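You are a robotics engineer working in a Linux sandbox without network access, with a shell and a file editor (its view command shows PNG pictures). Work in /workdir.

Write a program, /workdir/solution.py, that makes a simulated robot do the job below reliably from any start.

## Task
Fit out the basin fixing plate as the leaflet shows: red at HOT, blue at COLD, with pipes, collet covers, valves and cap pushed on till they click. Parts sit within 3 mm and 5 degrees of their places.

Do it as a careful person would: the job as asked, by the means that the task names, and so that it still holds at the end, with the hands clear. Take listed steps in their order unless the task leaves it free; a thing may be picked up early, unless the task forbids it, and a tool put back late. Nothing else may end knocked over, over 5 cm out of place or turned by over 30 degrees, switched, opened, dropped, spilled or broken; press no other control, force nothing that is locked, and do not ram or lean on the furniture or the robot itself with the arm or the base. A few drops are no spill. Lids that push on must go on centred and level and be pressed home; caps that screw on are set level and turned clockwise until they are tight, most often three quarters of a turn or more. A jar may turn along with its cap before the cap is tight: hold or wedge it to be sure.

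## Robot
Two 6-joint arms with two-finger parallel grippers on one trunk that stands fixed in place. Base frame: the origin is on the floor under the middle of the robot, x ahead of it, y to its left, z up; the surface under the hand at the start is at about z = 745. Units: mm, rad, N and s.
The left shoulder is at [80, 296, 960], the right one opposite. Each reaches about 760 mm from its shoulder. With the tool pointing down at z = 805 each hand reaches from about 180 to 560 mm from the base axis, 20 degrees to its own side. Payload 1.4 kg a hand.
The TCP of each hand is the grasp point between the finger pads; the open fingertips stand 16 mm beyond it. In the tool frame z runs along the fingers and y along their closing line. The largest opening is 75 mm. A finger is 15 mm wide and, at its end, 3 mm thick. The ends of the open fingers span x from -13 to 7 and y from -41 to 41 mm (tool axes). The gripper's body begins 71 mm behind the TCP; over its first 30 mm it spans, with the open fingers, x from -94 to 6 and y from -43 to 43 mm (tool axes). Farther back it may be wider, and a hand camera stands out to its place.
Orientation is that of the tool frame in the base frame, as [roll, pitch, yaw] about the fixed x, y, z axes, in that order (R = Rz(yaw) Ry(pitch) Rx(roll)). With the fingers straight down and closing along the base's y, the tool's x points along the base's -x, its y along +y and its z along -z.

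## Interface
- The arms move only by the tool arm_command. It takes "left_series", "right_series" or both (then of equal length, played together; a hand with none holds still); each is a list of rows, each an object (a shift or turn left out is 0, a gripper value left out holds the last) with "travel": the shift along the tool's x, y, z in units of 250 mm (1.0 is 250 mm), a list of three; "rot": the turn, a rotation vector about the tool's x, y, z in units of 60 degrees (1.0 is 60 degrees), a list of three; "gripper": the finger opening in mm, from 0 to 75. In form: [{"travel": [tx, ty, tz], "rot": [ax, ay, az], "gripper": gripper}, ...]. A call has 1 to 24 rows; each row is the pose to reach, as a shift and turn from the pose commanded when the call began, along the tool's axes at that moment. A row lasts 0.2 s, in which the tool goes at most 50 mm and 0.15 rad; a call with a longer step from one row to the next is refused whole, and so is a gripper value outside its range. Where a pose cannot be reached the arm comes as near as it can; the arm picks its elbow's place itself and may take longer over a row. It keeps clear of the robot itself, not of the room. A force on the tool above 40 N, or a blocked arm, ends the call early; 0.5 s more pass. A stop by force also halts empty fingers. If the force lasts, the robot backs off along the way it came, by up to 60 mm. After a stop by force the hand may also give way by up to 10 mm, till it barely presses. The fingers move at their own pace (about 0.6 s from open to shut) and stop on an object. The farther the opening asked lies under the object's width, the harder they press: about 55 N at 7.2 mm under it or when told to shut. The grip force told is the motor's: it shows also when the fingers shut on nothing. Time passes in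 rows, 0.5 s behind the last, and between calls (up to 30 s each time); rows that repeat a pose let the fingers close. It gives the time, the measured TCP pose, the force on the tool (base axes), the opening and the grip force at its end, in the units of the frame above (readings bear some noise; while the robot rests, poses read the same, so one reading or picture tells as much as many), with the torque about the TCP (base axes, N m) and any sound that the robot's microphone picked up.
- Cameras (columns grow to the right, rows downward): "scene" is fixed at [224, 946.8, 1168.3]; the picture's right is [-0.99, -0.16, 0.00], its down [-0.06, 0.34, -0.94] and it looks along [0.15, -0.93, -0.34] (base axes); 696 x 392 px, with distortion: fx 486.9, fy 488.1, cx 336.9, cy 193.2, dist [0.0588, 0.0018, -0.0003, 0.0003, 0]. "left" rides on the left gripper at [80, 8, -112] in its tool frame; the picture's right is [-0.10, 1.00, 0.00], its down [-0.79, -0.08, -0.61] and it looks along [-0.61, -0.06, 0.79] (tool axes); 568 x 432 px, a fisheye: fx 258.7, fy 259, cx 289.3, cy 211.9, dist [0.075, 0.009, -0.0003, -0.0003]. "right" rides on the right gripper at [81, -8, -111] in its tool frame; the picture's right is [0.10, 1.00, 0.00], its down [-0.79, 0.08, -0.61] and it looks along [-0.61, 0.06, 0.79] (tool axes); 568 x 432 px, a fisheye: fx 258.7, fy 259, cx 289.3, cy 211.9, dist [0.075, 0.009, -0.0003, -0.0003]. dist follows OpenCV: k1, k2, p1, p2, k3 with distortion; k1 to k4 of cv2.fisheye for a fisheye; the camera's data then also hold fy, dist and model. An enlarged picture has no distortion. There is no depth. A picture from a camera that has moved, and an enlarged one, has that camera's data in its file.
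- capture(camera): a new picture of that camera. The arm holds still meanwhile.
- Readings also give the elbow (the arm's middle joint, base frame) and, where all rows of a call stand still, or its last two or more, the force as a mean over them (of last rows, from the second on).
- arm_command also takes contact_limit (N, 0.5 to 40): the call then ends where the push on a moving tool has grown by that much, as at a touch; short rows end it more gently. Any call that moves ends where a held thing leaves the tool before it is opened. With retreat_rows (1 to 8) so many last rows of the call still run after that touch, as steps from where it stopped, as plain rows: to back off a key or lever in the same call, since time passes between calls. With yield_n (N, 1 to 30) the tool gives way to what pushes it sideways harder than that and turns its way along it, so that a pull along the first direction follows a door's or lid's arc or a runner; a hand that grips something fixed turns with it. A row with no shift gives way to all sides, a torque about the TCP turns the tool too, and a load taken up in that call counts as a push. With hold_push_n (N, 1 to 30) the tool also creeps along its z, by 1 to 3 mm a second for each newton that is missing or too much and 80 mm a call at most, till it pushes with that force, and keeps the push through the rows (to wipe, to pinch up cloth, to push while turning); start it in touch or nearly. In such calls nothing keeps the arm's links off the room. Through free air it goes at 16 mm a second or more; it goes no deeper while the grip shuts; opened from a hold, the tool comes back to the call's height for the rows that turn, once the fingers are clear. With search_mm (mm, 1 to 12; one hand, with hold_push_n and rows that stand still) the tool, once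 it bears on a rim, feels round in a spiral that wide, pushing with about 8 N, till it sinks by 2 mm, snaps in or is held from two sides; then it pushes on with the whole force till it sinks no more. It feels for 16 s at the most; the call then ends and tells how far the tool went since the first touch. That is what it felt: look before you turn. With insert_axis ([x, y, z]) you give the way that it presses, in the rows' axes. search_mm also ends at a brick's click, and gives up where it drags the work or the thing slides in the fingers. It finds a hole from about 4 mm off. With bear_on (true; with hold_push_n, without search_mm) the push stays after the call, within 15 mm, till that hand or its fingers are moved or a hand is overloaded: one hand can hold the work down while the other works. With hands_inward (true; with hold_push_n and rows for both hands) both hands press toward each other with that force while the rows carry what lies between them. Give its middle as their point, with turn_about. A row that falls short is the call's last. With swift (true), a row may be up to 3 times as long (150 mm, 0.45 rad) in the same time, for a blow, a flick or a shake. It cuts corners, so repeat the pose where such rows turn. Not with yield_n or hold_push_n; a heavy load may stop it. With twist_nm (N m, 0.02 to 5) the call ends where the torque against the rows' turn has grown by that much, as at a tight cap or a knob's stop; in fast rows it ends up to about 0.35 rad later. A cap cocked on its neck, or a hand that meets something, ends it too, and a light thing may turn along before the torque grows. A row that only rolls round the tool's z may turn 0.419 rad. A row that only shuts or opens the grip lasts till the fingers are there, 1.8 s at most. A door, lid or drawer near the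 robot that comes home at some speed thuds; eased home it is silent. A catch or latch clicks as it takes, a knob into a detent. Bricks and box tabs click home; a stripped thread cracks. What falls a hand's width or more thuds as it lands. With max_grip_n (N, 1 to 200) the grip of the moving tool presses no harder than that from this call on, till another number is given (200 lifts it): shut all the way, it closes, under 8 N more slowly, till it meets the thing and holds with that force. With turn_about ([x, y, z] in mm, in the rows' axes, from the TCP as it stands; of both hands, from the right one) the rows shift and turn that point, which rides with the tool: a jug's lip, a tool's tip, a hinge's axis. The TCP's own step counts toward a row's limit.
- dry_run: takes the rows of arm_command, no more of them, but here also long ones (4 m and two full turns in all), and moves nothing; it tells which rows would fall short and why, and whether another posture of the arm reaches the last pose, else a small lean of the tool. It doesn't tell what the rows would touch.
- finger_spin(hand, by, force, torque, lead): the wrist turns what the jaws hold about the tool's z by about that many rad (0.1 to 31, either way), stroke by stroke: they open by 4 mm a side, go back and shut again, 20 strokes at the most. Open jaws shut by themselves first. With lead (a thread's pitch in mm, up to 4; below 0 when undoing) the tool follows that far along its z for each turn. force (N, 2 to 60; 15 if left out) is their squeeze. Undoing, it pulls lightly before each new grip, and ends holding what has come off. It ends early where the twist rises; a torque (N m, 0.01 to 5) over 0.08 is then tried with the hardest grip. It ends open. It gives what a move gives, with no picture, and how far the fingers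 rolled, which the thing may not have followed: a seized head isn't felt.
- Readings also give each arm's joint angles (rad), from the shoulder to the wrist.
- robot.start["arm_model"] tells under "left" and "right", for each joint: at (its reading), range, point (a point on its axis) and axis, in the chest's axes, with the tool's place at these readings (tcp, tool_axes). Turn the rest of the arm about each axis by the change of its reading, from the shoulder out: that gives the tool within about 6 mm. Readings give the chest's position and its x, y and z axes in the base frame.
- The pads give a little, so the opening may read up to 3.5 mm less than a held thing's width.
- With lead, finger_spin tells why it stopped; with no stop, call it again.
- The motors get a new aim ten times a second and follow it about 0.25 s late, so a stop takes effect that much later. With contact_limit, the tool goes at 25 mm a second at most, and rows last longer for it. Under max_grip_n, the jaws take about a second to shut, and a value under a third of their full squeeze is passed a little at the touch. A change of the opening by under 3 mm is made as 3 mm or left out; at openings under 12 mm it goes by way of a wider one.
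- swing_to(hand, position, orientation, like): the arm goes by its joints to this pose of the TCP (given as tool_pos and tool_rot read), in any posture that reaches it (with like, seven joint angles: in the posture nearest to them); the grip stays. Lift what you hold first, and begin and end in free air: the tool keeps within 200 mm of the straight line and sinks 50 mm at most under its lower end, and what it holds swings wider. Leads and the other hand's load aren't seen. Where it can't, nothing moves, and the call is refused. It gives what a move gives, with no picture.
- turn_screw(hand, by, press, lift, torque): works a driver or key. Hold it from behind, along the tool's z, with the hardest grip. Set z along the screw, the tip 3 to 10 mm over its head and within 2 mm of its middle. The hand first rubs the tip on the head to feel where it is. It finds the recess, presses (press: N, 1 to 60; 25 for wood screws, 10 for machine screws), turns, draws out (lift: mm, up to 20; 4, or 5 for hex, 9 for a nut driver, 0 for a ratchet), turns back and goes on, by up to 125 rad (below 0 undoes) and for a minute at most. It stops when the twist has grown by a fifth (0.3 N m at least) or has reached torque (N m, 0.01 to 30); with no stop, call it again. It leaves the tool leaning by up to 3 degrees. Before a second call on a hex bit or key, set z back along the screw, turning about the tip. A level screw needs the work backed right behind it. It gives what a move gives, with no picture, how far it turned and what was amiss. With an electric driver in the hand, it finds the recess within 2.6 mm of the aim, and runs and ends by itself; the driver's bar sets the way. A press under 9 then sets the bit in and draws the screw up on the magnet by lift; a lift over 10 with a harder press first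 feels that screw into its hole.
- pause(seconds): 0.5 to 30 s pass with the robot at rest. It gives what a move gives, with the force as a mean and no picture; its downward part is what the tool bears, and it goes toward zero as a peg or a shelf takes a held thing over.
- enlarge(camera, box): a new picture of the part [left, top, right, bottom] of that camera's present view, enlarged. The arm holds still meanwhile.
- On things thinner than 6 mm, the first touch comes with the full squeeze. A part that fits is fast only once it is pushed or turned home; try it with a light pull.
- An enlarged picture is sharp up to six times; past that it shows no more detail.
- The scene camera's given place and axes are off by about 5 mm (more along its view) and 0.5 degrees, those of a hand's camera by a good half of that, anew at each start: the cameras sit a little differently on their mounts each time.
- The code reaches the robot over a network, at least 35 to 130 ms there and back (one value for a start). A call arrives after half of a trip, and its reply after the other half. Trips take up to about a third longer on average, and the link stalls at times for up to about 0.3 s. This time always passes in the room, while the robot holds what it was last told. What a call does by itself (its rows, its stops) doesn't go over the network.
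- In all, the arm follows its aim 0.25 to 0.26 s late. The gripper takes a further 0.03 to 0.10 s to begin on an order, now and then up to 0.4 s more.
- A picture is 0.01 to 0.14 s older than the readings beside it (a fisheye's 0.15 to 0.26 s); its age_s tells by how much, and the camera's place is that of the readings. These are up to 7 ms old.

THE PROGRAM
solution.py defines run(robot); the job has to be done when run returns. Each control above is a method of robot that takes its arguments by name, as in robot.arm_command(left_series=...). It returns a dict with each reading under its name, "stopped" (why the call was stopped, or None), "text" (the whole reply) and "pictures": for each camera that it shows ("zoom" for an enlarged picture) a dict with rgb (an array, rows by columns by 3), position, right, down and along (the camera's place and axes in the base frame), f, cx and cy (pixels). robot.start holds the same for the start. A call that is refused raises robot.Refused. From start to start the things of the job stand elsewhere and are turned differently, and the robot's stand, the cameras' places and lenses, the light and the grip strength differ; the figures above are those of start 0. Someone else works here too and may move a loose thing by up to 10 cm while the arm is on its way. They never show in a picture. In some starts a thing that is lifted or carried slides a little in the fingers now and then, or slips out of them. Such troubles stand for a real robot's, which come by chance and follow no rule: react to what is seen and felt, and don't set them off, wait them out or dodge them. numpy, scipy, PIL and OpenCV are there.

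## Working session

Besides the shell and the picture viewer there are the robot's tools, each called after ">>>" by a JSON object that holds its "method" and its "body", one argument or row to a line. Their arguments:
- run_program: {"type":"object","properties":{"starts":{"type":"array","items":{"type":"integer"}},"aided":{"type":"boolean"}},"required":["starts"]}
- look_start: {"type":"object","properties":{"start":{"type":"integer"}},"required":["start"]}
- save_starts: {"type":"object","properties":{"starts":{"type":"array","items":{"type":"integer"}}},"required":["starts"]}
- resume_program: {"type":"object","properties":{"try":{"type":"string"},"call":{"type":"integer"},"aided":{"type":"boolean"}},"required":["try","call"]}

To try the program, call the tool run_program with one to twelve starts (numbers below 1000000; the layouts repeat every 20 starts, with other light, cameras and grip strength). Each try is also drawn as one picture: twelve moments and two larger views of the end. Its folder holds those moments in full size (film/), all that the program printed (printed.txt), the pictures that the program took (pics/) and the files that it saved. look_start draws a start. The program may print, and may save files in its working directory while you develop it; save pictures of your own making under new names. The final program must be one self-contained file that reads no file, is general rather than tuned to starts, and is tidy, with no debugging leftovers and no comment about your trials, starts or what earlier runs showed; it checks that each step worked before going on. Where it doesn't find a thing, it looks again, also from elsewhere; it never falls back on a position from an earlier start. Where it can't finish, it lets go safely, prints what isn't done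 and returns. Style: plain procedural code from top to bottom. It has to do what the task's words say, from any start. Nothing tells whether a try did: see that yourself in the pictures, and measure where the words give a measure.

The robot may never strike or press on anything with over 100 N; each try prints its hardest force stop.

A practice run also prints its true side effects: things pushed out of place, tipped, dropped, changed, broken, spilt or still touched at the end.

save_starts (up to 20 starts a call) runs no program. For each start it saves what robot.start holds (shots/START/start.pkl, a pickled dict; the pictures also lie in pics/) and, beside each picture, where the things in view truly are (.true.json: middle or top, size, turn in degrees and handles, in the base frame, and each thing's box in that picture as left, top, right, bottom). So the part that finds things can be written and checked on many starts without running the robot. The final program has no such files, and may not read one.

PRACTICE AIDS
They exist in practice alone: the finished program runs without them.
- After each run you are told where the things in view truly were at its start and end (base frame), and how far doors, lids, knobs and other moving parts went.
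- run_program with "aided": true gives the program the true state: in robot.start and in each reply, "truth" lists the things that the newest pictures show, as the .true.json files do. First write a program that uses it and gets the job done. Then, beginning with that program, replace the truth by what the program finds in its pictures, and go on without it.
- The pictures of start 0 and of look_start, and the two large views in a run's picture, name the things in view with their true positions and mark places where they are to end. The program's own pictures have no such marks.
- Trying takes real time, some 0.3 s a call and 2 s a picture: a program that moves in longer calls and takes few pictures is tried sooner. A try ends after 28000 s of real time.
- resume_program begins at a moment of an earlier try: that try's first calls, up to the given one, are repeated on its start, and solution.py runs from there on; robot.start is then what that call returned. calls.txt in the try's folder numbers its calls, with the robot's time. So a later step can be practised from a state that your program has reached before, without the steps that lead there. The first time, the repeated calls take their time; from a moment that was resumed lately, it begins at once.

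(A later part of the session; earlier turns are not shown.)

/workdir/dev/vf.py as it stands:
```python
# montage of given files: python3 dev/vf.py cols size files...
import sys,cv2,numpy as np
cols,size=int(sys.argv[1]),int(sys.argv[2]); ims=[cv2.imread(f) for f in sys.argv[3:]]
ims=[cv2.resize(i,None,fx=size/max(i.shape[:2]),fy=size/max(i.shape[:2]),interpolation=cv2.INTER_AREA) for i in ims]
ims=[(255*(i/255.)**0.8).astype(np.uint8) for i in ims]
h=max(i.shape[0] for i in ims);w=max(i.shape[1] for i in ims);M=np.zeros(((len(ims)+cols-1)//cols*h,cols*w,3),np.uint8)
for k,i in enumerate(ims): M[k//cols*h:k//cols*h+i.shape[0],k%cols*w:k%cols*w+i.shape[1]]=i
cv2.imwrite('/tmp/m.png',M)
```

>>> {"method": "run_program", "body": {
  "starts": [82,87,89,91,92,93,95,96,98,99,103,104]
}}

```text
start 82: the program ran to its end; ended at 1165 s after 496 calls; force stops 0; side effects: none; picture: runs/027_start82/film.png
truly, at the start (base frame, mm): chrome pipe rose middle [534.0, 402.0, 763.0], turned 146.0 degrees; chrome pipe rose middle [339.0, 4.0, 751.0], turned 158.0 degrees; moisture board patch middle [640.0, 310.0, 779.0], turned -90.0 degrees; waste pipe collar middle [516.0, -173.0, 762.0], turned -83.0 degrees; hot tail pipe middle [530.0, 210.0, 807.0], turned -90.0 degrees; hot collet cover middle [421.0, -204.0, 762.0], turned -97.0 degrees; hot stop valve middle [392.0, 301.0, 759.0], turned -151.0 degrees; cold tail pipe middle [645.0, -170.0, 807.0], turned -90.0 degrees; cold collet cover middle [321.0, 162.0, 750.0], turned 113.0 degrees; cold stop valve middle [534.0, -315.0, 788.0], turned -90.0 degrees; waste tail pipe middle [630.0, -245.0, 802.0], turned -90.0 degrees; waste test cap middle [602.0, -321.0, 767.0], turned 120.0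 degrees
truly, at the end (base frame, mm): chrome pipe rose middle [580.0, 89.0, 839.0], turned 116.0 degrees; chrome pipe rose middle [580.0, -49.0, 839.0], turned 137.0 degrees; moisture board patch middle [579.0, 21.0, 827.0], turned -90.0 degrees; waste pipe collar middle [580.0, 20.0, 839.0], turned -84.0 degrees; hot tail pipe middle [580.0, 90.0, 833.0], turned -90.0 degrees; hot collet cover middle [580.0, 90.0, 812.0], turned -47.0 degrees; hot stop valve middle [574.0, 90.0, 892.0], turned -90.0 degrees; cold tail pipe middle [580.0, -50.0, 833.0], turned -78.0 degrees; cold collet cover middle [580.0, -50.0, 812.0], turned 87.0 degrees; cold stop valve middle [574.0, -50.0, 892.0], turned -89.0 degrees; waste tail pipe middle [580.0, 20.0, 828.0], turned -62.0 degrees; waste test cap middle [580.0, 20.0, 864.0], turned 113.0 degrees
All parts are fitted.

start 87: the program ran to its end; ended at 1334 s after 543 calls; force stops 0; side effects: none; picture: runs/027_start87/film.png
truly, at the start (base frame, mm): chrome pipe rose middle [455.0, 277.0, 763.0], turned 75.0 degrees; chrome pipe rose middle [324.0, -100.0, 751.0], turned 22.0 degrees; moisture board patch middle [590.0, 310.0, 779.0], turned -90.0 degrees; waste pipe collar middle [507.0, -171.0, 762.0], turned 85.0 degrees; hot tail pipe middle [480.0, 210.0, 807.0], turned -90.0 degrees; hot collet cover middle [389.0, -286.0, 762.0], turned -149.0 degrees; hot stop valve middle [338.0, 330.0, 762.0], turned 85.0 degrees; cold tail pipe middle [595.0, -170.0, 807.0], turned -90.0 degrees; cold collet cover middle [278.0, 158.0, 750.0], turned -97.0 degrees; cold stop valve middle [477.0, -382.0, 771.0], turned -13.0 degrees; waste tail pipe middle [620.0, -251.0, 773.0], turned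 175.0 degrees; waste test cap middle [620.0, -318.0, 767.0], turned -15.0 degrees; basin fixing plate middle [530.0, 20.0, 798.0], turned -90.0 degrees; basin tails board middle [510.0, 20.0, 762.0], turned -90.0 degrees
truly, at the end (base frame, mm): chrome pipe rose middle [529.0, 89.0, 839.0], turned 61.0 degrees; chrome pipe rose middle [529.0, -50.0, 839.0], turned -5.0 degrees; moisture board patch middle [529.0, 19.0, 827.0], turned -90.0 degrees; waste pipe collar middle [530.0, 21.0, 839.0], turned 72.0 degrees; hot tail pipe middle [529.0, 90.0, 833.0], turned -107.0 degrees; hot collet cover middle [529.0, 90.0, 812.0], turned -127.0 degrees; hot stop valve middle [523.0, 90.0, 892.0], turned -91.0 degrees; cold tail pipe middle [529.0, -50.0, 833.0], turned -74.0 degrees; cold collet cover middle [529.0, -50.0, 812.0], turned -150.0 degrees; cold stop valve middle [523.0, -50.0, 892.0], turned -88.0 degrees; waste tail pipe middle [529.0, 20.0, 828.0], turned -168.0 degrees; waste test cap middle [529.0, 20.0, 864.0], turned -12.0 degrees
All parts are fitted.

start 89: the program ran to its end; ended at 1232 s after 491 calls; force stops 0; side effects: none; picture: runs/027_start89/film.png
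truly, at the start (base frame, mm): chrome pipe rose middle [448.0, 286.0, 763.0], turned 127.0 degrees; chrome pipe rose middle [394.0, -165.0, 763.0], turned -91.0 degrees; moisture board patch middle [590.0, 260.0, 779.0], turned -90.0 degrees; waste pipe collar middle [581.0, -458.0, 762.0], turned -100.0 degrees; hot tail pipe middle [480.0, 160.0, 807.0], turned -90.0 degrees; hot collet cover middle [458.0, -270.0, 762.0], turned 64.0 degrees; hot stop valve middle [343.0, 284.0, 759.0], turned 56.0 degrees; cold tail pipe middle [595.0, -220.0, 807.0], turned -90.0 degrees; cold collet cover middle [297.0, 89.0, 750.0], turned -133.0 degrees; cold stop valve middle [483.0, -344.0, 772.0], turned 16.0 degrees; waste tail pipe middle [613.0, -315.0, 773.0], turned 116.0 degrees; waste test cap middle [551.0, -352.0, 767.0], turned -9.0 degrees; basin tails board middle [510.0, -30.0, 762.0], turned -90.0 degrees; basin fixing plate middle [530.0, -30.0, 798.0], turned -90.0 degrees
truly, at the end (base frame, mm): chrome pipe rose middle [530.0, -100.0, 839.0], turned 64.0 degrees; chrome pipe rose middle [529.0, 40.0, 839.0], turned -67.0 degrees; moisture board patch middle [529.0, -29.0, 827.0], turned -90.0 degrees; waste pipe collar middle [529.0, -30.0, 839.0], turned -58.0 degrees; hot tail pipe middle [530.0, 40.0, 833.0], turned -91.0 degrees; hot stop valve middle [524.0, 40.0, 892.0], turned -90.0 degrees; cold tail pipe middle [529.0, -100.0, 833.0], turned -94.0 degrees; cold stop valve middle [523.0, -100.0, 892.0], turned -89.0 degrees; waste tail pipe middle [529.0, -30.0, 828.0], turned -72.0 degrees; waste test cap middle [529.0, -30.0, 864.0], turned -6.0 degrees
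Trying again: the red valve slipped out of the fingers.
All parts are fitted.

start 91: the program ran to its end; ended at 1223 s after 477 calls; force stops 0; side effects: none; picture: runs/027_start91/film.png
truly, at the start (base frame, mm): chrome pipe rose middle [482.0, 348.0, 763.0], turned 68.0 degrees; chrome pipe rose middle [278.0, -8.0, 751.0], turned 5.0 degrees; moisture board patch middle [590.0, 260.0, 779.0], turned -90.0 degrees; waste pipe collar middle [488.0, -355.0, 762.0], turned 129.0 degrees; hot tail pipe middle [480.0, 160.0, 807.0], turned -90.0 degrees; hot collet cover middle [360.0, -255.0, 757.0], turned 152.0 degrees; hot stop valve middle [297.0, 257.0, 759.0], turned 124.0 degrees; cold tail pipe middle [595.0, -220.0, 807.0], turned -90.0 degrees; cold collet cover middle [381.0, 174.0, 762.0], turned 100.0 degrees; cold stop valve middle [478.0, -438.0, 771.0], turned 136.0 degrees; waste tail pipe middle [580.0, -295.0, 802.0], turned -90.0 degrees; waste test cap middle [574.0, -437.0, 767.0], turned -144.0 degrees
truly, at the end (base frame, mm): chrome pipe rose middle [530.0, 40.0, 839.0], turned 39.0 degrees; chrome pipe rose middle [529.0, -100.0, 839.0], turned -51.0 degrees; moisture board patch middle [530.0, -30.0, 827.0], turned -90.0 degrees; waste pipe collar middle [530.0, -30.0, 839.0], turned 149.0 degrees; hot tail pipe middle [530.0, 40.0, 833.0], turned -102.0 degrees; hot collet cover middle [530.0, 40.0, 812.0], turned -119.0 degrees; hot stop valve middle [524.0, 40.0, 892.0], turned -90.0 degrees; cold tail pipe middle [530.0, -100.0, 833.0], turned -79.0 degrees; cold collet cover middle [530.0, -100.0, 812.0], turned 62.0 degrees; cold stop valve middle [524.0, -100.0, 892.0], turned -89.0 degrees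; waste tail pipe middle [530.0, -30.0, 828.0], turned -49.0 degrees; waste test cap middle [530.0, -30.0, 864.0], turned -124.0 degrees
All parts are fitted.

start 92: the program ran to its end; ended at 1366 s after 556 calls; force stops 0; side effects: none; picture: runs/027_start92/film.png
truly, at the start (base frame, mm): chrome pipe rose middle [499.0, 370.0, 763.0], turned -116.0 degrees; chrome pipe rose middle [308.0, -91.0, 751.0], turned -17.0 degrees; moisture board patch middle [590.0, 310.0, 779.0], turned -90.0 degrees; waste pipe collar middle [534.0, -187.0, 762.0], turned -134.0 degrees; hot tail pipe middle [480.0, 210.0, 807.0], turned -90.0 degrees; hot collet cover middle [363.0, -293.0, 758.0], turned 95.0 degrees; hot stop valve middle [306.0, 314.0, 759.0], turned 108.0 degrees; cold tail pipe middle [595.0, -170.0, 807.0], turned -90.0 degrees; cold collet cover middle [377.0, 205.0, 762.0], turned -5.0 degrees; cold stop valve middle [471.0, -402.0, 770.0], turned -141.0 degrees; waste tail pipe middle [607.0, -303.0, 773.0], turned 40.0 degrees; waste test cap middle [616.0, -416.0, 767.0], turned 72.0 degrees; basin fixing plate middle [530.0, 20.0, 798.0], turned -90.0 degrees; basin tails board middle [510.0, 20.0, 762.0], turned -90.0 degrees
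truly, at the end (base frame, mm): chrome pipe rose middle [529.0, 91.0, 839.0], turned -147.0 degrees; chrome pipe rose middle [530.0, -50.0, 839.0], turned -30.0 degrees; moisture board patch middle [530.0, 20.0, 827.0], turned 90.0 degrees; waste pipe collar middle [530.0, 21.0, 839.0], turned -130.0 degrees; hot tail pipe middle [530.0, 90.0, 833.0], turned -102.0 degrees; hot collet cover middle [530.0, 90.0, 812.0], turned 128.0 degrees; hot stop valve middle [524.0, 90.0, 892.0], turned -90.0 degrees; cold tail pipe middle [530.0, -50.0, 833.0], turned -75.0 degrees; cold collet cover middle [530.0, -50.0, 812.0], turned -9.0 degrees; cold stop valve middle [524.0, -50.0, 892.0], turned -90.0 degrees; waste tail pipe middle [530.0, 20.0, 828.0], turned -76.0 degrees; waste test cap middle [530.0, 20.0, 864.0], turned 59.0 degrees
Trying again: the fingers do not get round the cap.
All parts are fitted.

start 93: the program ran to its end; ended at 1366 s after 554 calls; force stops 0; side effects: none; picture: runs/027_start93/film.png
truly, at the start (base frame, mm): chrome pipe rose middle [518.0, 471.0, 763.0], turned 135.0 degrees; chrome pipe rose middle [415.0, -59.0, 761.0], turned 141.0 degrees; moisture board patch middle [640.0, 410.0, 779.0], turned -90.0 degrees; waste pipe collar middle [523.0, -141.0, 762.0], turned 20.0 degrees; hot tail pipe middle [530.0, 310.0, 807.0], turned -90.0 degrees; hot collet cover middle [411.0, -192.0, 757.0], turned -28.0 degrees; hot stop valve middle [390.0, 365.0, 764.0], turned -156.0 degrees; cold tail pipe middle [645.0, -70.0, 807.0], turned -90.0 degrees; cold collet cover middle [287.0, 224.0, 750.0], turned -136.0 degrees; cold stop valve middle [525.0, -292.0, 771.0], turned -45.0 degrees; waste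 tail pipe middle [630.0, -145.0, 802.0], turned -90.0 degrees; waste test cap middle [665.0, -240.0, 767.0], turned 169.0 degrees; basin fixing plate middle [580.0, 120.0, 798.0], turned -90.0 degrees; basin tails board middle [560.0, 120.0, 762.0], turned -90.0 degrees
truly, at the end (base frame, mm): chrome pipe rose middle [580.0, 190.0, 839.0], turned 98.0 degrees; chrome pipe rose middle [579.0, 49.0, 839.0], turned -91.0 degrees; moisture board patch middle [579.0, 120.0, 827.0], turned 90.0 degrees; waste pipe collar middle [581.0, 120.0, 839.0], turned 52.0 degrees; hot tail pipe middle [580.0, 189.0, 833.0], turned -105.0 degrees; hot collet cover middle [580.0, 189.0, 812.0], turned 33.0 degrees; hot stop valve middle [574.0, 189.0, 892.0], turned -90.0 degrees; cold tail pipe middle [579.0, 49.0, 833.0], turned -83.0 degrees; cold collet cover middle [579.0, 49.0, 812.0], turned -82.0 degrees; cold stop valve middle [573.0, 49.0, 892.0], turned -90.0 degrees; waste tail pipe middle [579.0, 119.0, 828.0], turned -8.0 degrees; waste test cap middle [580.0, 119.0, 864.0], turned -109.0 degrees
All parts are fitted.

start 95: the program ran to its end; ended at 1242 s after 486 calls; force stops 0; side effects: none; picture: runs/027_start95/film.png
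truly, at the start (base frame, mm): chrome pipe rose middle [514.0, 220.0, 763.0], turned -138.0 degrees; chrome pipe rose middle [345.0, -94.0, 757.0], turned 172.0 degrees; moisture board patch middle [590.0, 260.0, 779.0], turned -90.0 degrees; waste pipe collar middle [496.0, -449.0, 762.0], turned -91.0 degrees; hot tail pipe middle [480.0, 160.0, 807.0], turned -90.0 degrees; hot collet cover middle [300.0, -277.0, 750.0], turned -115.0 degrees; hot stop valve middle [321.0, 250.0, 759.0], turned 163.0 degrees; cold tail pipe middle [595.0, -220.0, 807.0], turned -90.0 degrees; cold collet cover middle [341.0, 200.0, 750.0], turned -87.0 degrees; cold stop valve middle [484.0, -365.0, 788.0], turned -90.0 degrees; waste tail pipe middle [580.0, -295.0, 802.0], turned -90.0 degrees; waste test cap middle [609.0, -406.0, 767.0], turned -123.0 degrees; basin tails board middle [510.0, -30.0, 762.0], turned -90.0 degrees; basin fixing plate middle [530.0, -30.0, 798.0], turned -90.0 degrees
truly, at the end (base frame, mm): chrome pipe rose middle [530.0, 40.0, 839.0], turned -162.0 degrees; chrome pipe rose middle [530.0, -101.0, 839.0], turned 87.0 degrees; moisture board patch middle [529.0, -30.0, 827.0], turned 90.0 degrees; waste pipe collar middle [530.0, -30.0, 839.0], turned -41.0 degrees; hot tail pipe middle [530.0, 40.0, 833.0], turned -97.0 degrees; hot collet cover middle [530.0, 40.0, 812.0], turned -148.0 degrees; hot stop valve middle [524.0, 40.0, 892.0], turned -90.0 degrees; cold tail pipe middle [530.0, -100.0, 833.0], turned -62.0 degrees; cold collet cover middle [530.0, -100.0, 812.0], turned -160.0 degrees; cold stop valve middle [524.0, -100.0, 892.0], turned -90.0 degrees; waste tail pipe middle [530.0, -30.0, 828.0], turned -89.0 degrees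; waste test cap middle [530.0, -30.0, 864.0], turned -105.0 degrees
All parts are fitted.

start 96: the program ran to its end; ended at 1469 s after 549 calls; force stops 0; side effects: none; picture: runs/027_start96/film.png
truly, at the start (base frame, mm): chrome pipe rose middle [477.0, 386.0, 763.0], turned 116.0 degrees; chrome pipe rose middle [393.0, 83.0, 763.0], turned 148.0 degrees; moisture board patch middle [590.0, 410.0, 779.0], turned -90.0 degrees; waste pipe collar middle [496.0, -275.0, 762.0], turned 157.0 degrees; hot tail pipe middle [480.0, 310.0, 807.0], turned -90.0 degrees; hot collet cover middle [358.0, -131.0, 756.0], turned -43.0 degrees; hot stop valve middle [339.0, 362.0, 762.0], turned 99.0 degrees; cold tail pipe middle [595.0, -70.0, 807.0], turned -90.0 degrees; cold collet cover middle [415.0, 310.0, 762.0], turned -90.0 degrees; cold stop valve middle [512.0, -206.0, 774.0], turned -28.0 degrees; waste tail pipe middle [567.0, -184.0, 772.0], turned -133.0 degrees; waste test cap middle [596.0, -291.0, 767.0], turned -48.0 degrees; basin fixing plate middle [530.0, 120.0, 798.0], turned -90.0 degrees; basin tails board middle [510.0, 120.0, 762.0], turned -90.0 degrees
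truly, at the end (base frame, mm): chrome pipe rose middle [530.0, 190.0, 839.0], turned 90.0 degrees; chrome pipe rose middle [530.0, 50.0, 839.0], turned 150.0 degrees; moisture board patch middle [530.0, 119.0, 827.0], turned 90.0 degrees; waste pipe collar middle [529.0, 119.0, 839.0], turned 154.0 degrees; hot tail pipe middle [530.0, 190.0, 833.0], turned -114.0 degrees; hot stop valve middle [524.0, 190.0, 892.0], turned -90.0 degrees; cold tail pipe middle [530.0, 50.0, 833.0], turned -82.0 degrees; cold stop valve middle [524.0, 50.0, 892.0], turned -90.0 degrees; waste tail pipe middle [530.0, 120.0, 828.0], turned -120.0 degrees; waste test cap middle [530.0, 120.0, 864.0], turned -35.0 degrees
All parts are fitted.

start 98: the program ran to its end; ended at 1213 s after 464 calls; force stops 0; side effects: none; picture: runs/027_start98/film.png
truly, at the start (base frame, mm): chrome pipe rose middle [461.0, 464.0, 763.0], turned 149.0 degrees; chrome pipe rose middle [379.0, -5.0, 763.0], turned -43.0 degrees; moisture board patch middle [590.0, 410.0, 779.0], turned -90.0 degrees; waste pipe collar middle [471.0, -83.0, 762.0], turned -103.0 degrees; hot tail pipe middle [480.0, 310.0, 807.0], turned -90.0 degrees; hot collet cover middle [305.0, -138.0, 750.0], turned -29.0 degrees; hot stop valve middle [296.0, 407.0, 759.0], turned -29.0 degrees; cold tail pipe middle [595.0, -70.0, 807.0], turned -90.0 degrees; cold collet cover middle [257.0, 293.0, 750.0], turned 140.0 degrees; cold stop valve middle [484.0, -215.0, 788.0], turned -90.0 degrees; waste tail pipe middle [571.0, -190.0, 773.0], turned -109.0 degrees; waste test cap middle [564.0, -313.0, 767.0], turned -79.0 degrees; basin fixing plate middle [530.0, 120.0, 798.0], turned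 -90.0 degrees; basin tails board middle [510.0, 120.0, 762.0], turned -90.0 degrees
truly, at the end (base frame, mm): chrome pipe rose middle [530.0, 49.0, 839.0], turned 100.0 degrees; chrome pipe rose middle [530.0, 189.0, 839.0], turned -5.0 degrees; moisture board patch middle [529.0, 119.0, 827.0], turned 90.0 degrees; waste pipe collar middle [531.0, 120.0, 839.0], turned -92.0 degrees; hot tail pipe middle [530.0, 190.0, 833.0], turned -111.0 degrees; hot collet cover middle [530.0, 190.0, 812.0], turned 7.0 degrees; hot stop valve middle [524.0, 190.0, 892.0], turned -91.0 degrees; cold tail pipe middle [530.0, 50.0, 833.0], turned -86.0 degrees; cold collet cover middle [530.0, 50.0, 812.0], turned -168.0 degrees; cold stop valve middle [524.0, 50.0, 892.0], turned -90.0 degrees; waste tail pipe middle [530.0, 120.0, 828.0], turned -123.0 degrees; waste test cap middle [530.0, 120.0, 864.0], turned -66.0 degrees
All parts are fitted.

start 99: the program ran to its end; ended at 1520 s after 584 calls; force stops 0; side effects: none; picture: runs/027_start99/film.png
truly, at the start (base frame, mm): chrome pipe rose middle [490.0, 465.0, 763.0], turned 9.0 degrees; chrome pipe rose middle [428.0, 46.0, 763.0], turned -59.0 degrees; moisture board patch middle [640.0, 410.0, 779.0], turned -90.0 degrees; waste pipe collar middle [507.0, -78.0, 762.0], turned 169.0 degrees; hot tail pipe middle [530.0, 310.0, 807.0], turned -90.0 degrees; hot collet cover middle [415.0, -199.0, 759.0], turned -134.0 degrees; hot stop valve middle [455.0, 350.0, 771.0], turned 174.0 degrees; cold tail pipe middle [645.0, -70.0, 807.0], turned -90.0 degrees; cold collet cover middle [318.0, 240.0, 750.0], turned -57.0 degrees; cold stop valve middle [519.0, -230.0, 771.0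], turned 89.0 degrees; waste tail pipe middle [663.0, -165.0, 773.0], turned 131.0 degrees; waste test cap middle [620.0, -308.0, 767.0], turned 93.0 degrees; basin tails board middle [560.0, 120.0, 762.0], turned -90.0 degrees; basin fixing plate middle [580.0, 120.0, 798.0], turned -90.0 degrees
truly, at the end (base frame, mm): chrome pipe rose middle [580.0, 50.0, 839.0], turned -18.0 degrees; chrome pipe rose middle [579.0, 189.0, 839.0], turned -44.0 degrees; moisture board patch middle [580.0, 120.0, 827.0], turned 90.0 degrees; waste pipe collar middle [580.0, 119.0, 839.0], turned -168.0 degrees; hot tail pipe middle [580.0, 190.0, 833.0], turned -94.0 degrees; hot collet cover middle [580.0, 190.0, 812.0], turned -112.0 degrees; hot stop valve middle [574.0, 190.0, 892.0], turned -90.0 degrees; cold tail pipe middle [580.0, 50.0, 833.0], turned -78.0 degrees; cold collet cover middle [580.0, 50.0, 812.0], turned -8.0 degrees; cold stop valve middle [574.0, 50.0, 892.0], turned -90.0 degrees; waste tail pipe middle [580.0, 120.0, 828.0], turned 151.0 degrees; waste test cap middle [580.0, 120.0, 864.0], turned 179.0 degrees
All parts are fitted.

start 103: the program ran to its end; ended at 1411 s after 562 calls; force stops 0; side effects: none; picture: runs/027_start103/film.png
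truly, at the start (base frame, mm): chrome pipe rose middle [454.0, 275.0, 763.0], turned 65.0 degrees; chrome pipe rose middle [396.0, -166.0, 763.0], turned 75.0 degrees; moisture board patch middle [590.0, 260.0, 779.0], turned -90.0 degrees; waste pipe collar middle [542.0, -227.0, 762.0], turned -5.0 degrees; hot tail pipe middle [480.0, 160.0, 807.0], turned -90.0 degrees; hot collet cover middle [382.0, -344.0, 762.0], turned 36.0 degrees; hot stop valve middle [316.0, 244.0, 759.0], turned 94.0 degrees; cold tail pipe middle [595.0, -220.0, 807.0], turned -90.0 degrees; cold collet cover middle [338.0, 56.0, 750.0], turned 178.0 degrees; cold stop valve middle [490.0, -400.0, 771.0], turned 98.0 degrees; waste tail pipe middle [605.0, -330.0, 773.0], turned 46.0 degrees; waste test cap middle [614.0, -394.0, 767.0], turned -155.0 degrees; basin fixing plate middle [530.0, -30.0, 798.0], turned -90.0 degrees; basin tails board middle [510.0, -30.0, 762.0], turned -90.0 degrees
truly, at the end (base frame, mm): chrome pipe rose middle [530.0, 40.0, 839.0], turned 32.0 degrees; chrome pipe rose middle [530.0, -100.0, 839.0], turned 64.0 degrees; moisture board patch middle [530.0, -30.0, 827.0], turned -90.0 degrees; waste pipe collar middle [529.0, -30.0, 839.0], turned 7.0 degrees; hot tail pipe middle [529.0, 40.0, 833.0], turned -101.0 degrees; hot collet cover middle [529.0, 40.0, 812.0], turned 76.0 degrees; hot stop valve middle [523.0, 40.0, 892.0], turned -90.0 degrees; cold tail pipe middle [529.0, -100.0, 833.0], turned -70.0 degrees; cold collet cover middle [529.0, -100.0, 812.0], turned 152.0 degrees; cold stop valve middle [523.0, -100.0, 892.0], turned -90.0 degrees; waste tail pipe middle [529.0, -30.0, 828.0], turned -109.0 degrees; waste test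 cap middle [529.0, -30.0, 864.0], turned -141.0 degrees
All parts are fitted.

start 104: the program ran to its end; ended at 3277 s after 1026 calls; force stops 0; side effects: none; picture: runs/027_start104/film.png
truly, at the start (base frame, mm): chrome pipe rose middle [504.0, 352.0, 763.0], turned -163.0 degrees; chrome pipe rose middle [327.0, 28.0, 751.0], turned 166.0 degrees; moisture board patch middle [640.0, 310.0, 779.0], turned -90.0 degrees; waste pipe collar middle [449.0, -181.0, 762.0], turned 122.0 degrees; hot tail pipe middle [530.0, 210.0, 807.0], turned -90.0 degrees; hot collet cover middle [474.0, -298.0, 762.0], turned 141.0 degrees; hot stop valve middle [420.0, 263.0, 769.0], turned -134.0 degrees; cold tail pipe middle [645.0, -170.0, 807.0], turned -90.0 degrees; cold collet cover middle [336.0, 113.0, 750.0], turned 170.0 degrees; cold stop valve middle [534.0, -315.0, 788.0], turned -90.0 degrees; waste tail pipe middle [670.0, -281.0, 773.0], turned -80.0 degrees; waste test cap middle [615.0, -351.0, 767.0], turned -50.0 degrees; basin tails board middle [560.0, 20.0, 762.0], turned -90.0 degrees; basin fixing plate middle [580.0, 20.0, 798.0], turned -90.0 degrees
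truly, at the end (base frame, mm): chrome pipe rose middle [504.0, 352.0, 763.0], turned -163.0 degrees; chrome pipe rose middle [327.0, 28.0, 751.0], turned 166.0 degrees; moisture board patch middle [640.0, 310.0, 779.0], turned -90.0 degrees; waste pipe collar middle [509.0, -233.0, 762.0], turned 121.0 degrees; hot tail pipe middle [580.0, 90.0, 833.0], turned -100.0 degrees; hot collet cover middle [580.0, 90.0, 812.0], turned -129.0 degrees; hot stop valve middle [419.0, 263.0, 768.0], turned -123.0 degrees; cold tail pipe middle [580.0, -50.0, 833.0], turned -78.0 degrees; cold collet cover middle [580.0, -50.0, 812.0], turned 129.0 degrees; cold stop valve middle [534.0, -315.0, 788.0], turned -90.0 degrees; waste tail pipe middle [298.0, -254.0, 787.0], turned -75.0 degrees; waste test cap middle [615.0, -351.0, 767.0], turned -50.0 degrees
Trying again: the waste pipe was not found.
Trying again: the waste pipe was not found.
Trying again: the waste pipe was not found.
Trying again: the waste pipe was not found.
Trying again: the waste pipe was not found.
Trying again: the waste pipe was not found.
Trying again: the waste pipe was not found.
Trying again: the waste pipe was not found.
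Trying again: the waste pipe was not found.
Trying again: the waste pipe was not found.
Trying again: the waste pipe was not found.
Trying again: the waste pipe was not found.
Trying again: the waste pipe was not found.
Trying again: the waste pipe was not found.
Trying again: the waste pipe was not found.
Trying again: the waste pipe was not found.
Stopped: the waste pipe could not be fitted.
Not fitted: waste pipe, patch, hot rose, cold rose, collar, red valve, blue valve, cap.
```

```bash
cd /workdir && cp solution.py dev/final_027.py && ls runs/027_start104 runs/027_start104/pics | head -20; ls runs/027_start104/pics | grep png | wc -l; grep -n "capture\|enlarge" runs/027_start104/calls.txt | sed -n 20,130p | cut -c1-110
```

```text
runs/027_start104:
calls.txt
film
film.png
pics
printed.txt
solution.py

runs/027_start104/pics:
000_left.json
000_left.png
000_right.json
000_right.png
000_scene.json
000_scene.png
005_left.json
005_left.png
008_left.json
008_left.png
012_left.json
418
47:47 98.0 s capture
49:49 131.7 s enlarge
51:51 160.5 s enlarge
63:63 185.1 s enlarge
64:64 185.2 s enlarge
84:84 220.2 s enlarge
85:85 220.3 s enlarge
90:90 242.3 s enlarge
99:99 260.4 s enlarge
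100:100 260.5 s enlarge
116:116 290.0 s enlarge
117:117 290.1 s enlarge
120:120 298.1 s enlarge
128:128 314.2 s enlarge
129:129 314.3 s enlarge
139:139 345.0 s enlarge
151:151 368.9 s enlarge
152:152 369.0 s enlarge
175:175 410.9 s enlarge
176:176 411.1 s enlarge
181:181 432.3 s enlarge
189:189 449.6 s enlarge
190:190 449.7 s enlarge
204:204 477.4 s enlarge
205:205 477.5 s enlarge
208:208 494.9 s enlarge
214:214 506.5 s enlarge
215:215 506.6 s enlarge
227:227 540.3 s capture
229:229 543.9 s capture
231:231 549.5 s capture
233:233 559.3 s capture
235:235 563.3 s capture
237:237 567.1 s capture
239:239 571.1 s capture
241:241 576.5 s capture
245:245 601.3 s capture
247:247 605.2 s capture
249:249 609.0 s capture
251:251 613.0 s capture
253:253 618.7 s capture
256:256 645.1 s capture
258:258 649.8 s capture
260:260 652.6 s capture
262:262 657.4 s capture
264:264 662.4 s capture
267:267 688.8 s capture
269:269 693.5 s capture
271:271 696.3 s capture
273:273 701.1 s capture
275:275 706.1 s capture
278:278 732.4 s capture
280:280 735.9 s capture
282:282 740.9 s capture
284:284 750.3 s capture
286:286 754.2 s capture
288:288 758.0 s capture
290:290 762.0 s capture
292:292 767.4 s capture
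295:295 787.5 s capture
297:297 791.5 s capture
299:299 795.2 s capture
301:301 799.2 s capture
303:303 804.6 s capture
306:306 829.4 s capture
308:308 834.1 s capture
310:310 836.9 s capture
312:312 841.7 s capture
314:314 846.7 s capture
317:317 872.0 s capture
319:319 876.8 s capture
321:321 879.5 s capture
323:323 884.3 s capture
325:325 889.3 s capture
328:328 917.4 s capture
330:330 920.9 s capture
332:332 926.5 s capture
334:334 936.2 s capture
336:336 940.2 s capture
338:338 943.9 s capture
340:340 947.9 s capture
342:342 953.5 s capture
345:345 975.0 s capture
347:347 979.0 s capture
349:349 982.7 s capture
351:351 986.7 s capture
353:353 992.3 s capture
356:356 1017.8 s capture
358:358 1022.5 s capture
360:360 1025.3 s capture
362:362 1030.1 s capture
364:364 1035.1 s capture
367:367 1059.5 s capture
369:369 1064.3 s capture
371:371 1067.0 s capture
373:373 1071.8 s capture
375:375 1076.8 s capture
378:378 1105.9 s capture
380:380 1109.5 s capture
382:382 1114.5 s capture
384:384 1123.7 s capture
386:386 1127.7 s capture
388:388 1131.5 s capture
390:390 1135.5 s capture
392:392 1141.1 s capture
395:395 1162.7 s capture
397:397 1166.7 s capture
399:399 1170.5 s capture
401:401 1174.4 s capture
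403:403 1180.0 s capture
406:406 1204.7 s capture
```

View /workdir/runs/027_start104/film.png

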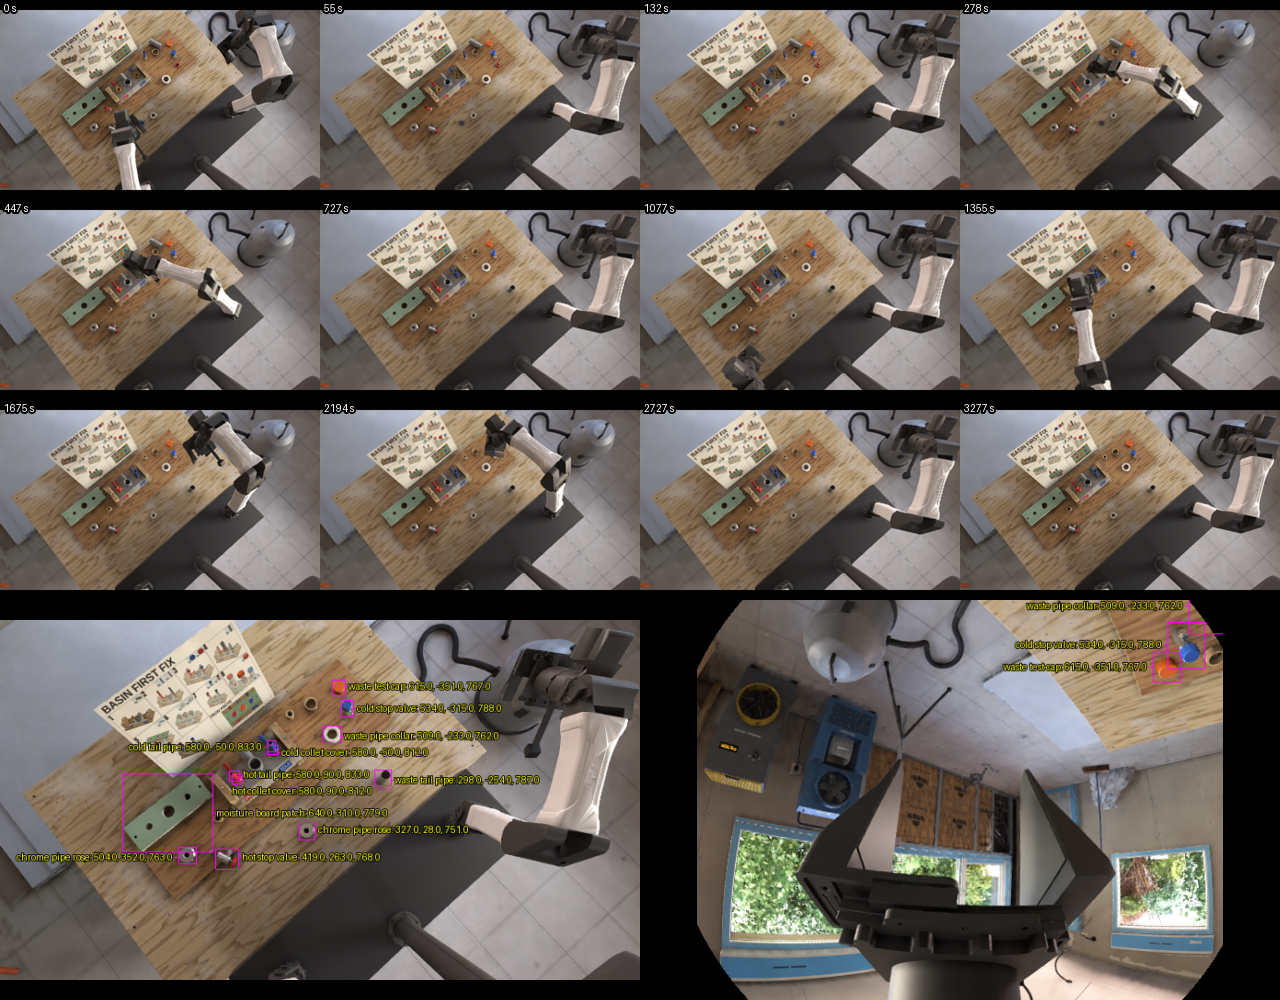

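```bash
cd /workdir/runs/027_start104/pics && ls | grep -E '^(20[0-9]|21[0-9]|22[0-9]|23[0-9]|24[0-1])_.*png' | tr '\n' ' '; cd /workdir; P=runs/027_start104/pics; python3 dev/vf.py 4 420 $P/208_*.png $P/214_*.png $P/215_*.png $P/227_*.png $P/229_*.png $P/231_*.png $P/233_*.png $P/235_*.png $P/237_*.png $P/239_*.png $P/241_*.png $P/264_*.png && echo ok; sed -n 205,228p runs/027_start104/calls.txt | tr '\n' ';'
```

```text
207_zoom.png 208_zoom.png 214_zoom.png 223_zoom.png 224_zoom.png 239_zoom.png 240_zoom.png 205 477.5 s enlarge;206 493.1 s arm_command;207 494.9 s arm_command;208 494.9 s enlarge;209 497.9 s arm_command;210 500.3 s arm_command;211 501.9 s arm_command;212 503.4 s arm_command;213 506.4 s arm_command;214 506.5 s enlarge;215 506.6 s enlarge;216 516.1 s arm_command;217 519.9 s arm_command;218 522.7 s arm_command;219 524.4 s arm_command;220 526.4 s arm_command;221 528.2 s arm_command;222 530.0 s arm_command;223 531.0 s arm_command;224 534.0 s arm_command;225 539.1 s arm_command;226 540.1 s arm_command;227 540.3 s capture;228 543.8 s arm_command;[ WARN:0@0.036] global loadsave.cpp:275 findDecoder imread_('runs/027_start104/pics/215_*.png'): can't open/read file: check file path/integrity
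[ WARN:0@0.036] global loadsave.cpp:275 findDecoder imread_('runs/027_start104/pics/227_*.png'): can't open/read file: check file path/integrity
[ WARN:0@0.036] global loadsave.cpp:275 findDecoder imread_('runs/027_start104/pics/229_*.png'): can't open/read file: check file path/integrity
[ WARN:0@0.036] global loadsave.cpp:275 findDecoder imread_('runs/027_start104/pics/231_*.png'): can't open/read file: check file path/integrity
[ WARN:0@0.036] global loadsave.cpp:275 findDecoder imread_('runs/027_start104/pics/233_*.png'): can't open/read file: check file path/integrity
[ WARN:0@0.036] global loadsave.cpp:275 findDecoder imread_('runs/027_start104/pics/235_*.png'): can't open/read file: check file path/integrity
[ WARN:0@0.036] global loadsave.cpp:275 findDecoder imread_('runs/027_start104/pics/237_*.png'): can't open/read file: check file path/integrity
[ WARN:0@0.047] global loadsave.cpp:275 findDecoder imread_('runs/027_start104/pics/241_*.png'): can't open/read file: check file path/integrity
Traceback (most recent call last):
  File "/workdir/dev/vf.py", line 4, in <module>
    ims=[cv2.resize(i,None,fx=size/max(i.shape[:2]),fy=size/max(i.shape[:2]),interpolation=cv2.INTER_AREA) for i in ims]
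                                       ^^^^^^^
AttributeError: 'NoneType' object has no attribute 'shape'
```

```bash
cd /workdir; P=runs/027_start104/pics; L=$(ls $P/*.png | sort -t/ -k4 -n | tail -n +4 | sed -n 46,57p); echo $L | sed "s#$P/##g"; python3 dev/vf.py 4 420 $L && echo ok
```

```text
250_zoom.png 251_zoom.png 264_right.png 266_right.png 268_right.png 271_right.png 273_right.png 275_right.png 277_right.png 279_right.png 284_left.png 286_left.png
ok
```

View /tmp/m.png

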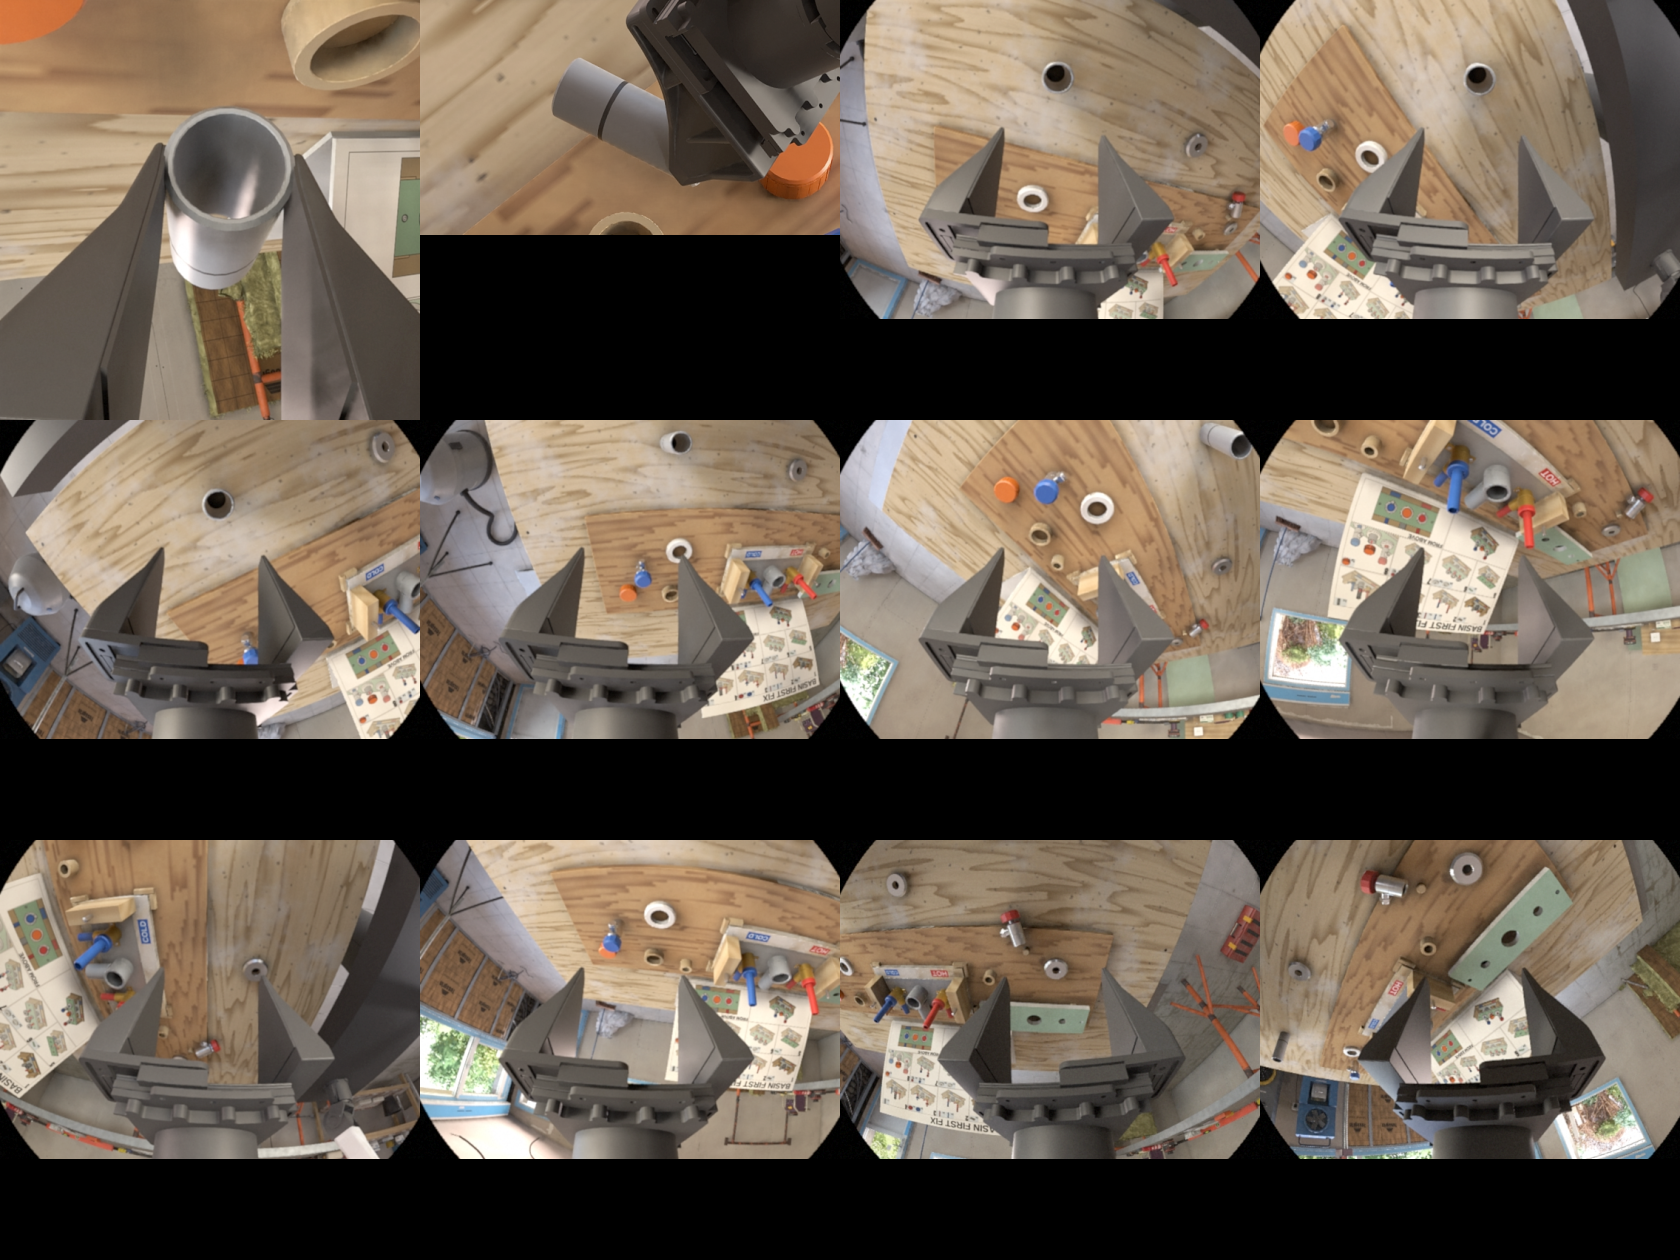

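```bash
cd /workdir; cat dev/data.py | head -30; cat dev/lib.py | head -30; cat runs/027_start104/pics/264_right.json; ls runs/027_start104/pics/*.png | sed 's#.*/##' | sort -n | head -26 | tr '\n' ' '; ls runs/*/search_*.pkl | wc -l; ls dev/s1.py; cat dev/s1.py
```

```text
exec(open('/workdir/dev/lib.py').read())
import re
def truth_of(n):
    L=open('/workdir/truth_all.txt').read().split('--- start ')[1+n%20].split('\n')[1:]
    out=[]
    for l in L:
        m=re.match(r'(.*?)\s+\[(.*?)\] \[(.*?)\] (\S+) (\S+)',l)
        if m: out.append(dict(name=m[1],c=np.array(eval(m[2])),yaw=float(m[4]),tilt=float(m[5])))
    p=[t for t in out if t['name']=='hot tail pipe']; o=p[0]['c']-[-50,190,50] if p else [t for t in out if t['name']=='cold tail pipe'][0]['c']-[65,-190,50]
    for t in out: t['c']=t['c']-o
    return [t for t in out if 'basin' not in t['name']]
def surveys():
    return {int(f.split('start')[1].split('/')[0]):f for f in sorted(glob.glob('/workdir/runs/*/survey.pkl'))}
def load(n):
    D=undump(surveys()[n]); ARM.update(D['ARM']); WORLD.update(D['WORLD'])
    return [placed(v) for v in D['views']],D['points']
import glob,json,pickle,sys,os
import numpy as np, cv2
np.set_printoptions(precision=2,suppress=True,linewidth=200)
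for _f in sorted(glob.glob('/workdir/dev/src/*.py')): exec(compile(open(_f).read().replace('#D ',''),_f,'exec'))
def loadpic(f):
    c=json.load(open(f[:-4]+'.json'));c={k:(np.array(v) if isinstance(v,list) else v) for k,v in c.items()};c['rgb']=cv2.imread(f)[...,::-1].copy();return c
def overlay(view,things,scale=1,others=(),col=(0,255,0),im=None):
    if im is None:
        im=cv2.resize(view['rgb'][...,::-1],None,fx=scale,fy=scale,interpolation=cv2.INTER_CUBIC)
        im=(255*(im/255.)**0.8).astype(np.uint8)
    for k,(b,T) in enumerate(things):
        i=visible_edges(view,b,T,[t for j,t in enumerate(things) if j!=k]+list(others),most=3000)
        if len(i):
            for u,v in (project(view,apply(T,b['points'][i]))+.5)*scale-.5:
                im[int(round(v)),int(round(u))]=col
    return im
def montage(ims,cols,out='/tmp/m.png',size=None):
    if size: ims=[cv2.resize(i,(size,int(size*i.shape[0]/i.shape[1])),interpolation=cv2.INTER_AREA) for i in ims]
    h=max(i.shape[0] for i in ims);w=max(i.shape[1] for i in ims);M=np.zeros(((len(ims)+cols-1)//cols*h,cols*w,3),np.uint8)
    for k,i in enumerate(ims): M[k//cols*h:k//cols*h+i.shape[0],k%cols*w:k%cols*w+i.shape[1]]=i
    cv2.imwrite(out,M)
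def fat(o):
    if isinstance(o,dict):
        if 'fisheye' in o and 'rgb' in o:
            rgb=cv2.imdecode(o['rgb'],1);v=make_view(dict(rgb=rgb,f=1,cx=0,cy=0),None);return {**v,**{k:x for k,x in o.items() if k!='rgb'}}
        return {k:fat(v) for k,v in o.items()}
    if isinstance(o,(list,tuple)): return type(o)(fat(v) for v in o)
    return o
def undump(f): return fat(pickle.load(open(f,'rb')))
log=print
{"position": [281.2, -264.7, 1025.2], "right": [-0.2872, 0.9578, -0.0111], "down": [0.8466, 0.2593, 0.4647], "along": [0.448, 0.124, -0.8854], "f": 258.7, "cx": 289.3, "cy": 211.9, "fy": 259.0, "dist": [0.075, 0.009, -0.0003, -0.0003], "model": "fisheye", "age_s": 0.197}000_left.png 000_right.png 000_scene.png 005_left.png 008_left.png 012_left.png 015_left.png 017_left.png 020_left.png 022_left.png 026_left.png 029_left.png 031_left.png 035_right.png 038_right.png 042_right.png 045_right.png 047_right.png 050_right.png 052_right.png 056_right.png 059_right.png 061_right.png 064_zoom.png 068_zoom.png 082_zoom.png 160
dev/s1.py
# search test: python3 dev/s1.py RUNDIR N
import sys; a=sys.argv[1:]; sys.argv=sys.argv[:1]
exec(open('/workdir/dev/p3.py').read())
log=lambda *a:_bi.print(*a)
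get('runs/%s/state_search_%s.pkl'%(a[0],a[1])); D=undump('/workdir/runs/%s/search_%s.pkl'%(a[0],a[1])); views=[placed(v) for v in D['views']]
part=PART[D['name']]; log(len(views),'last',show(part['last'])); spot_all([part],views); log(part['pose'] is not None and (show(part['pose']),heading(part['pose'][:3,0])))
```

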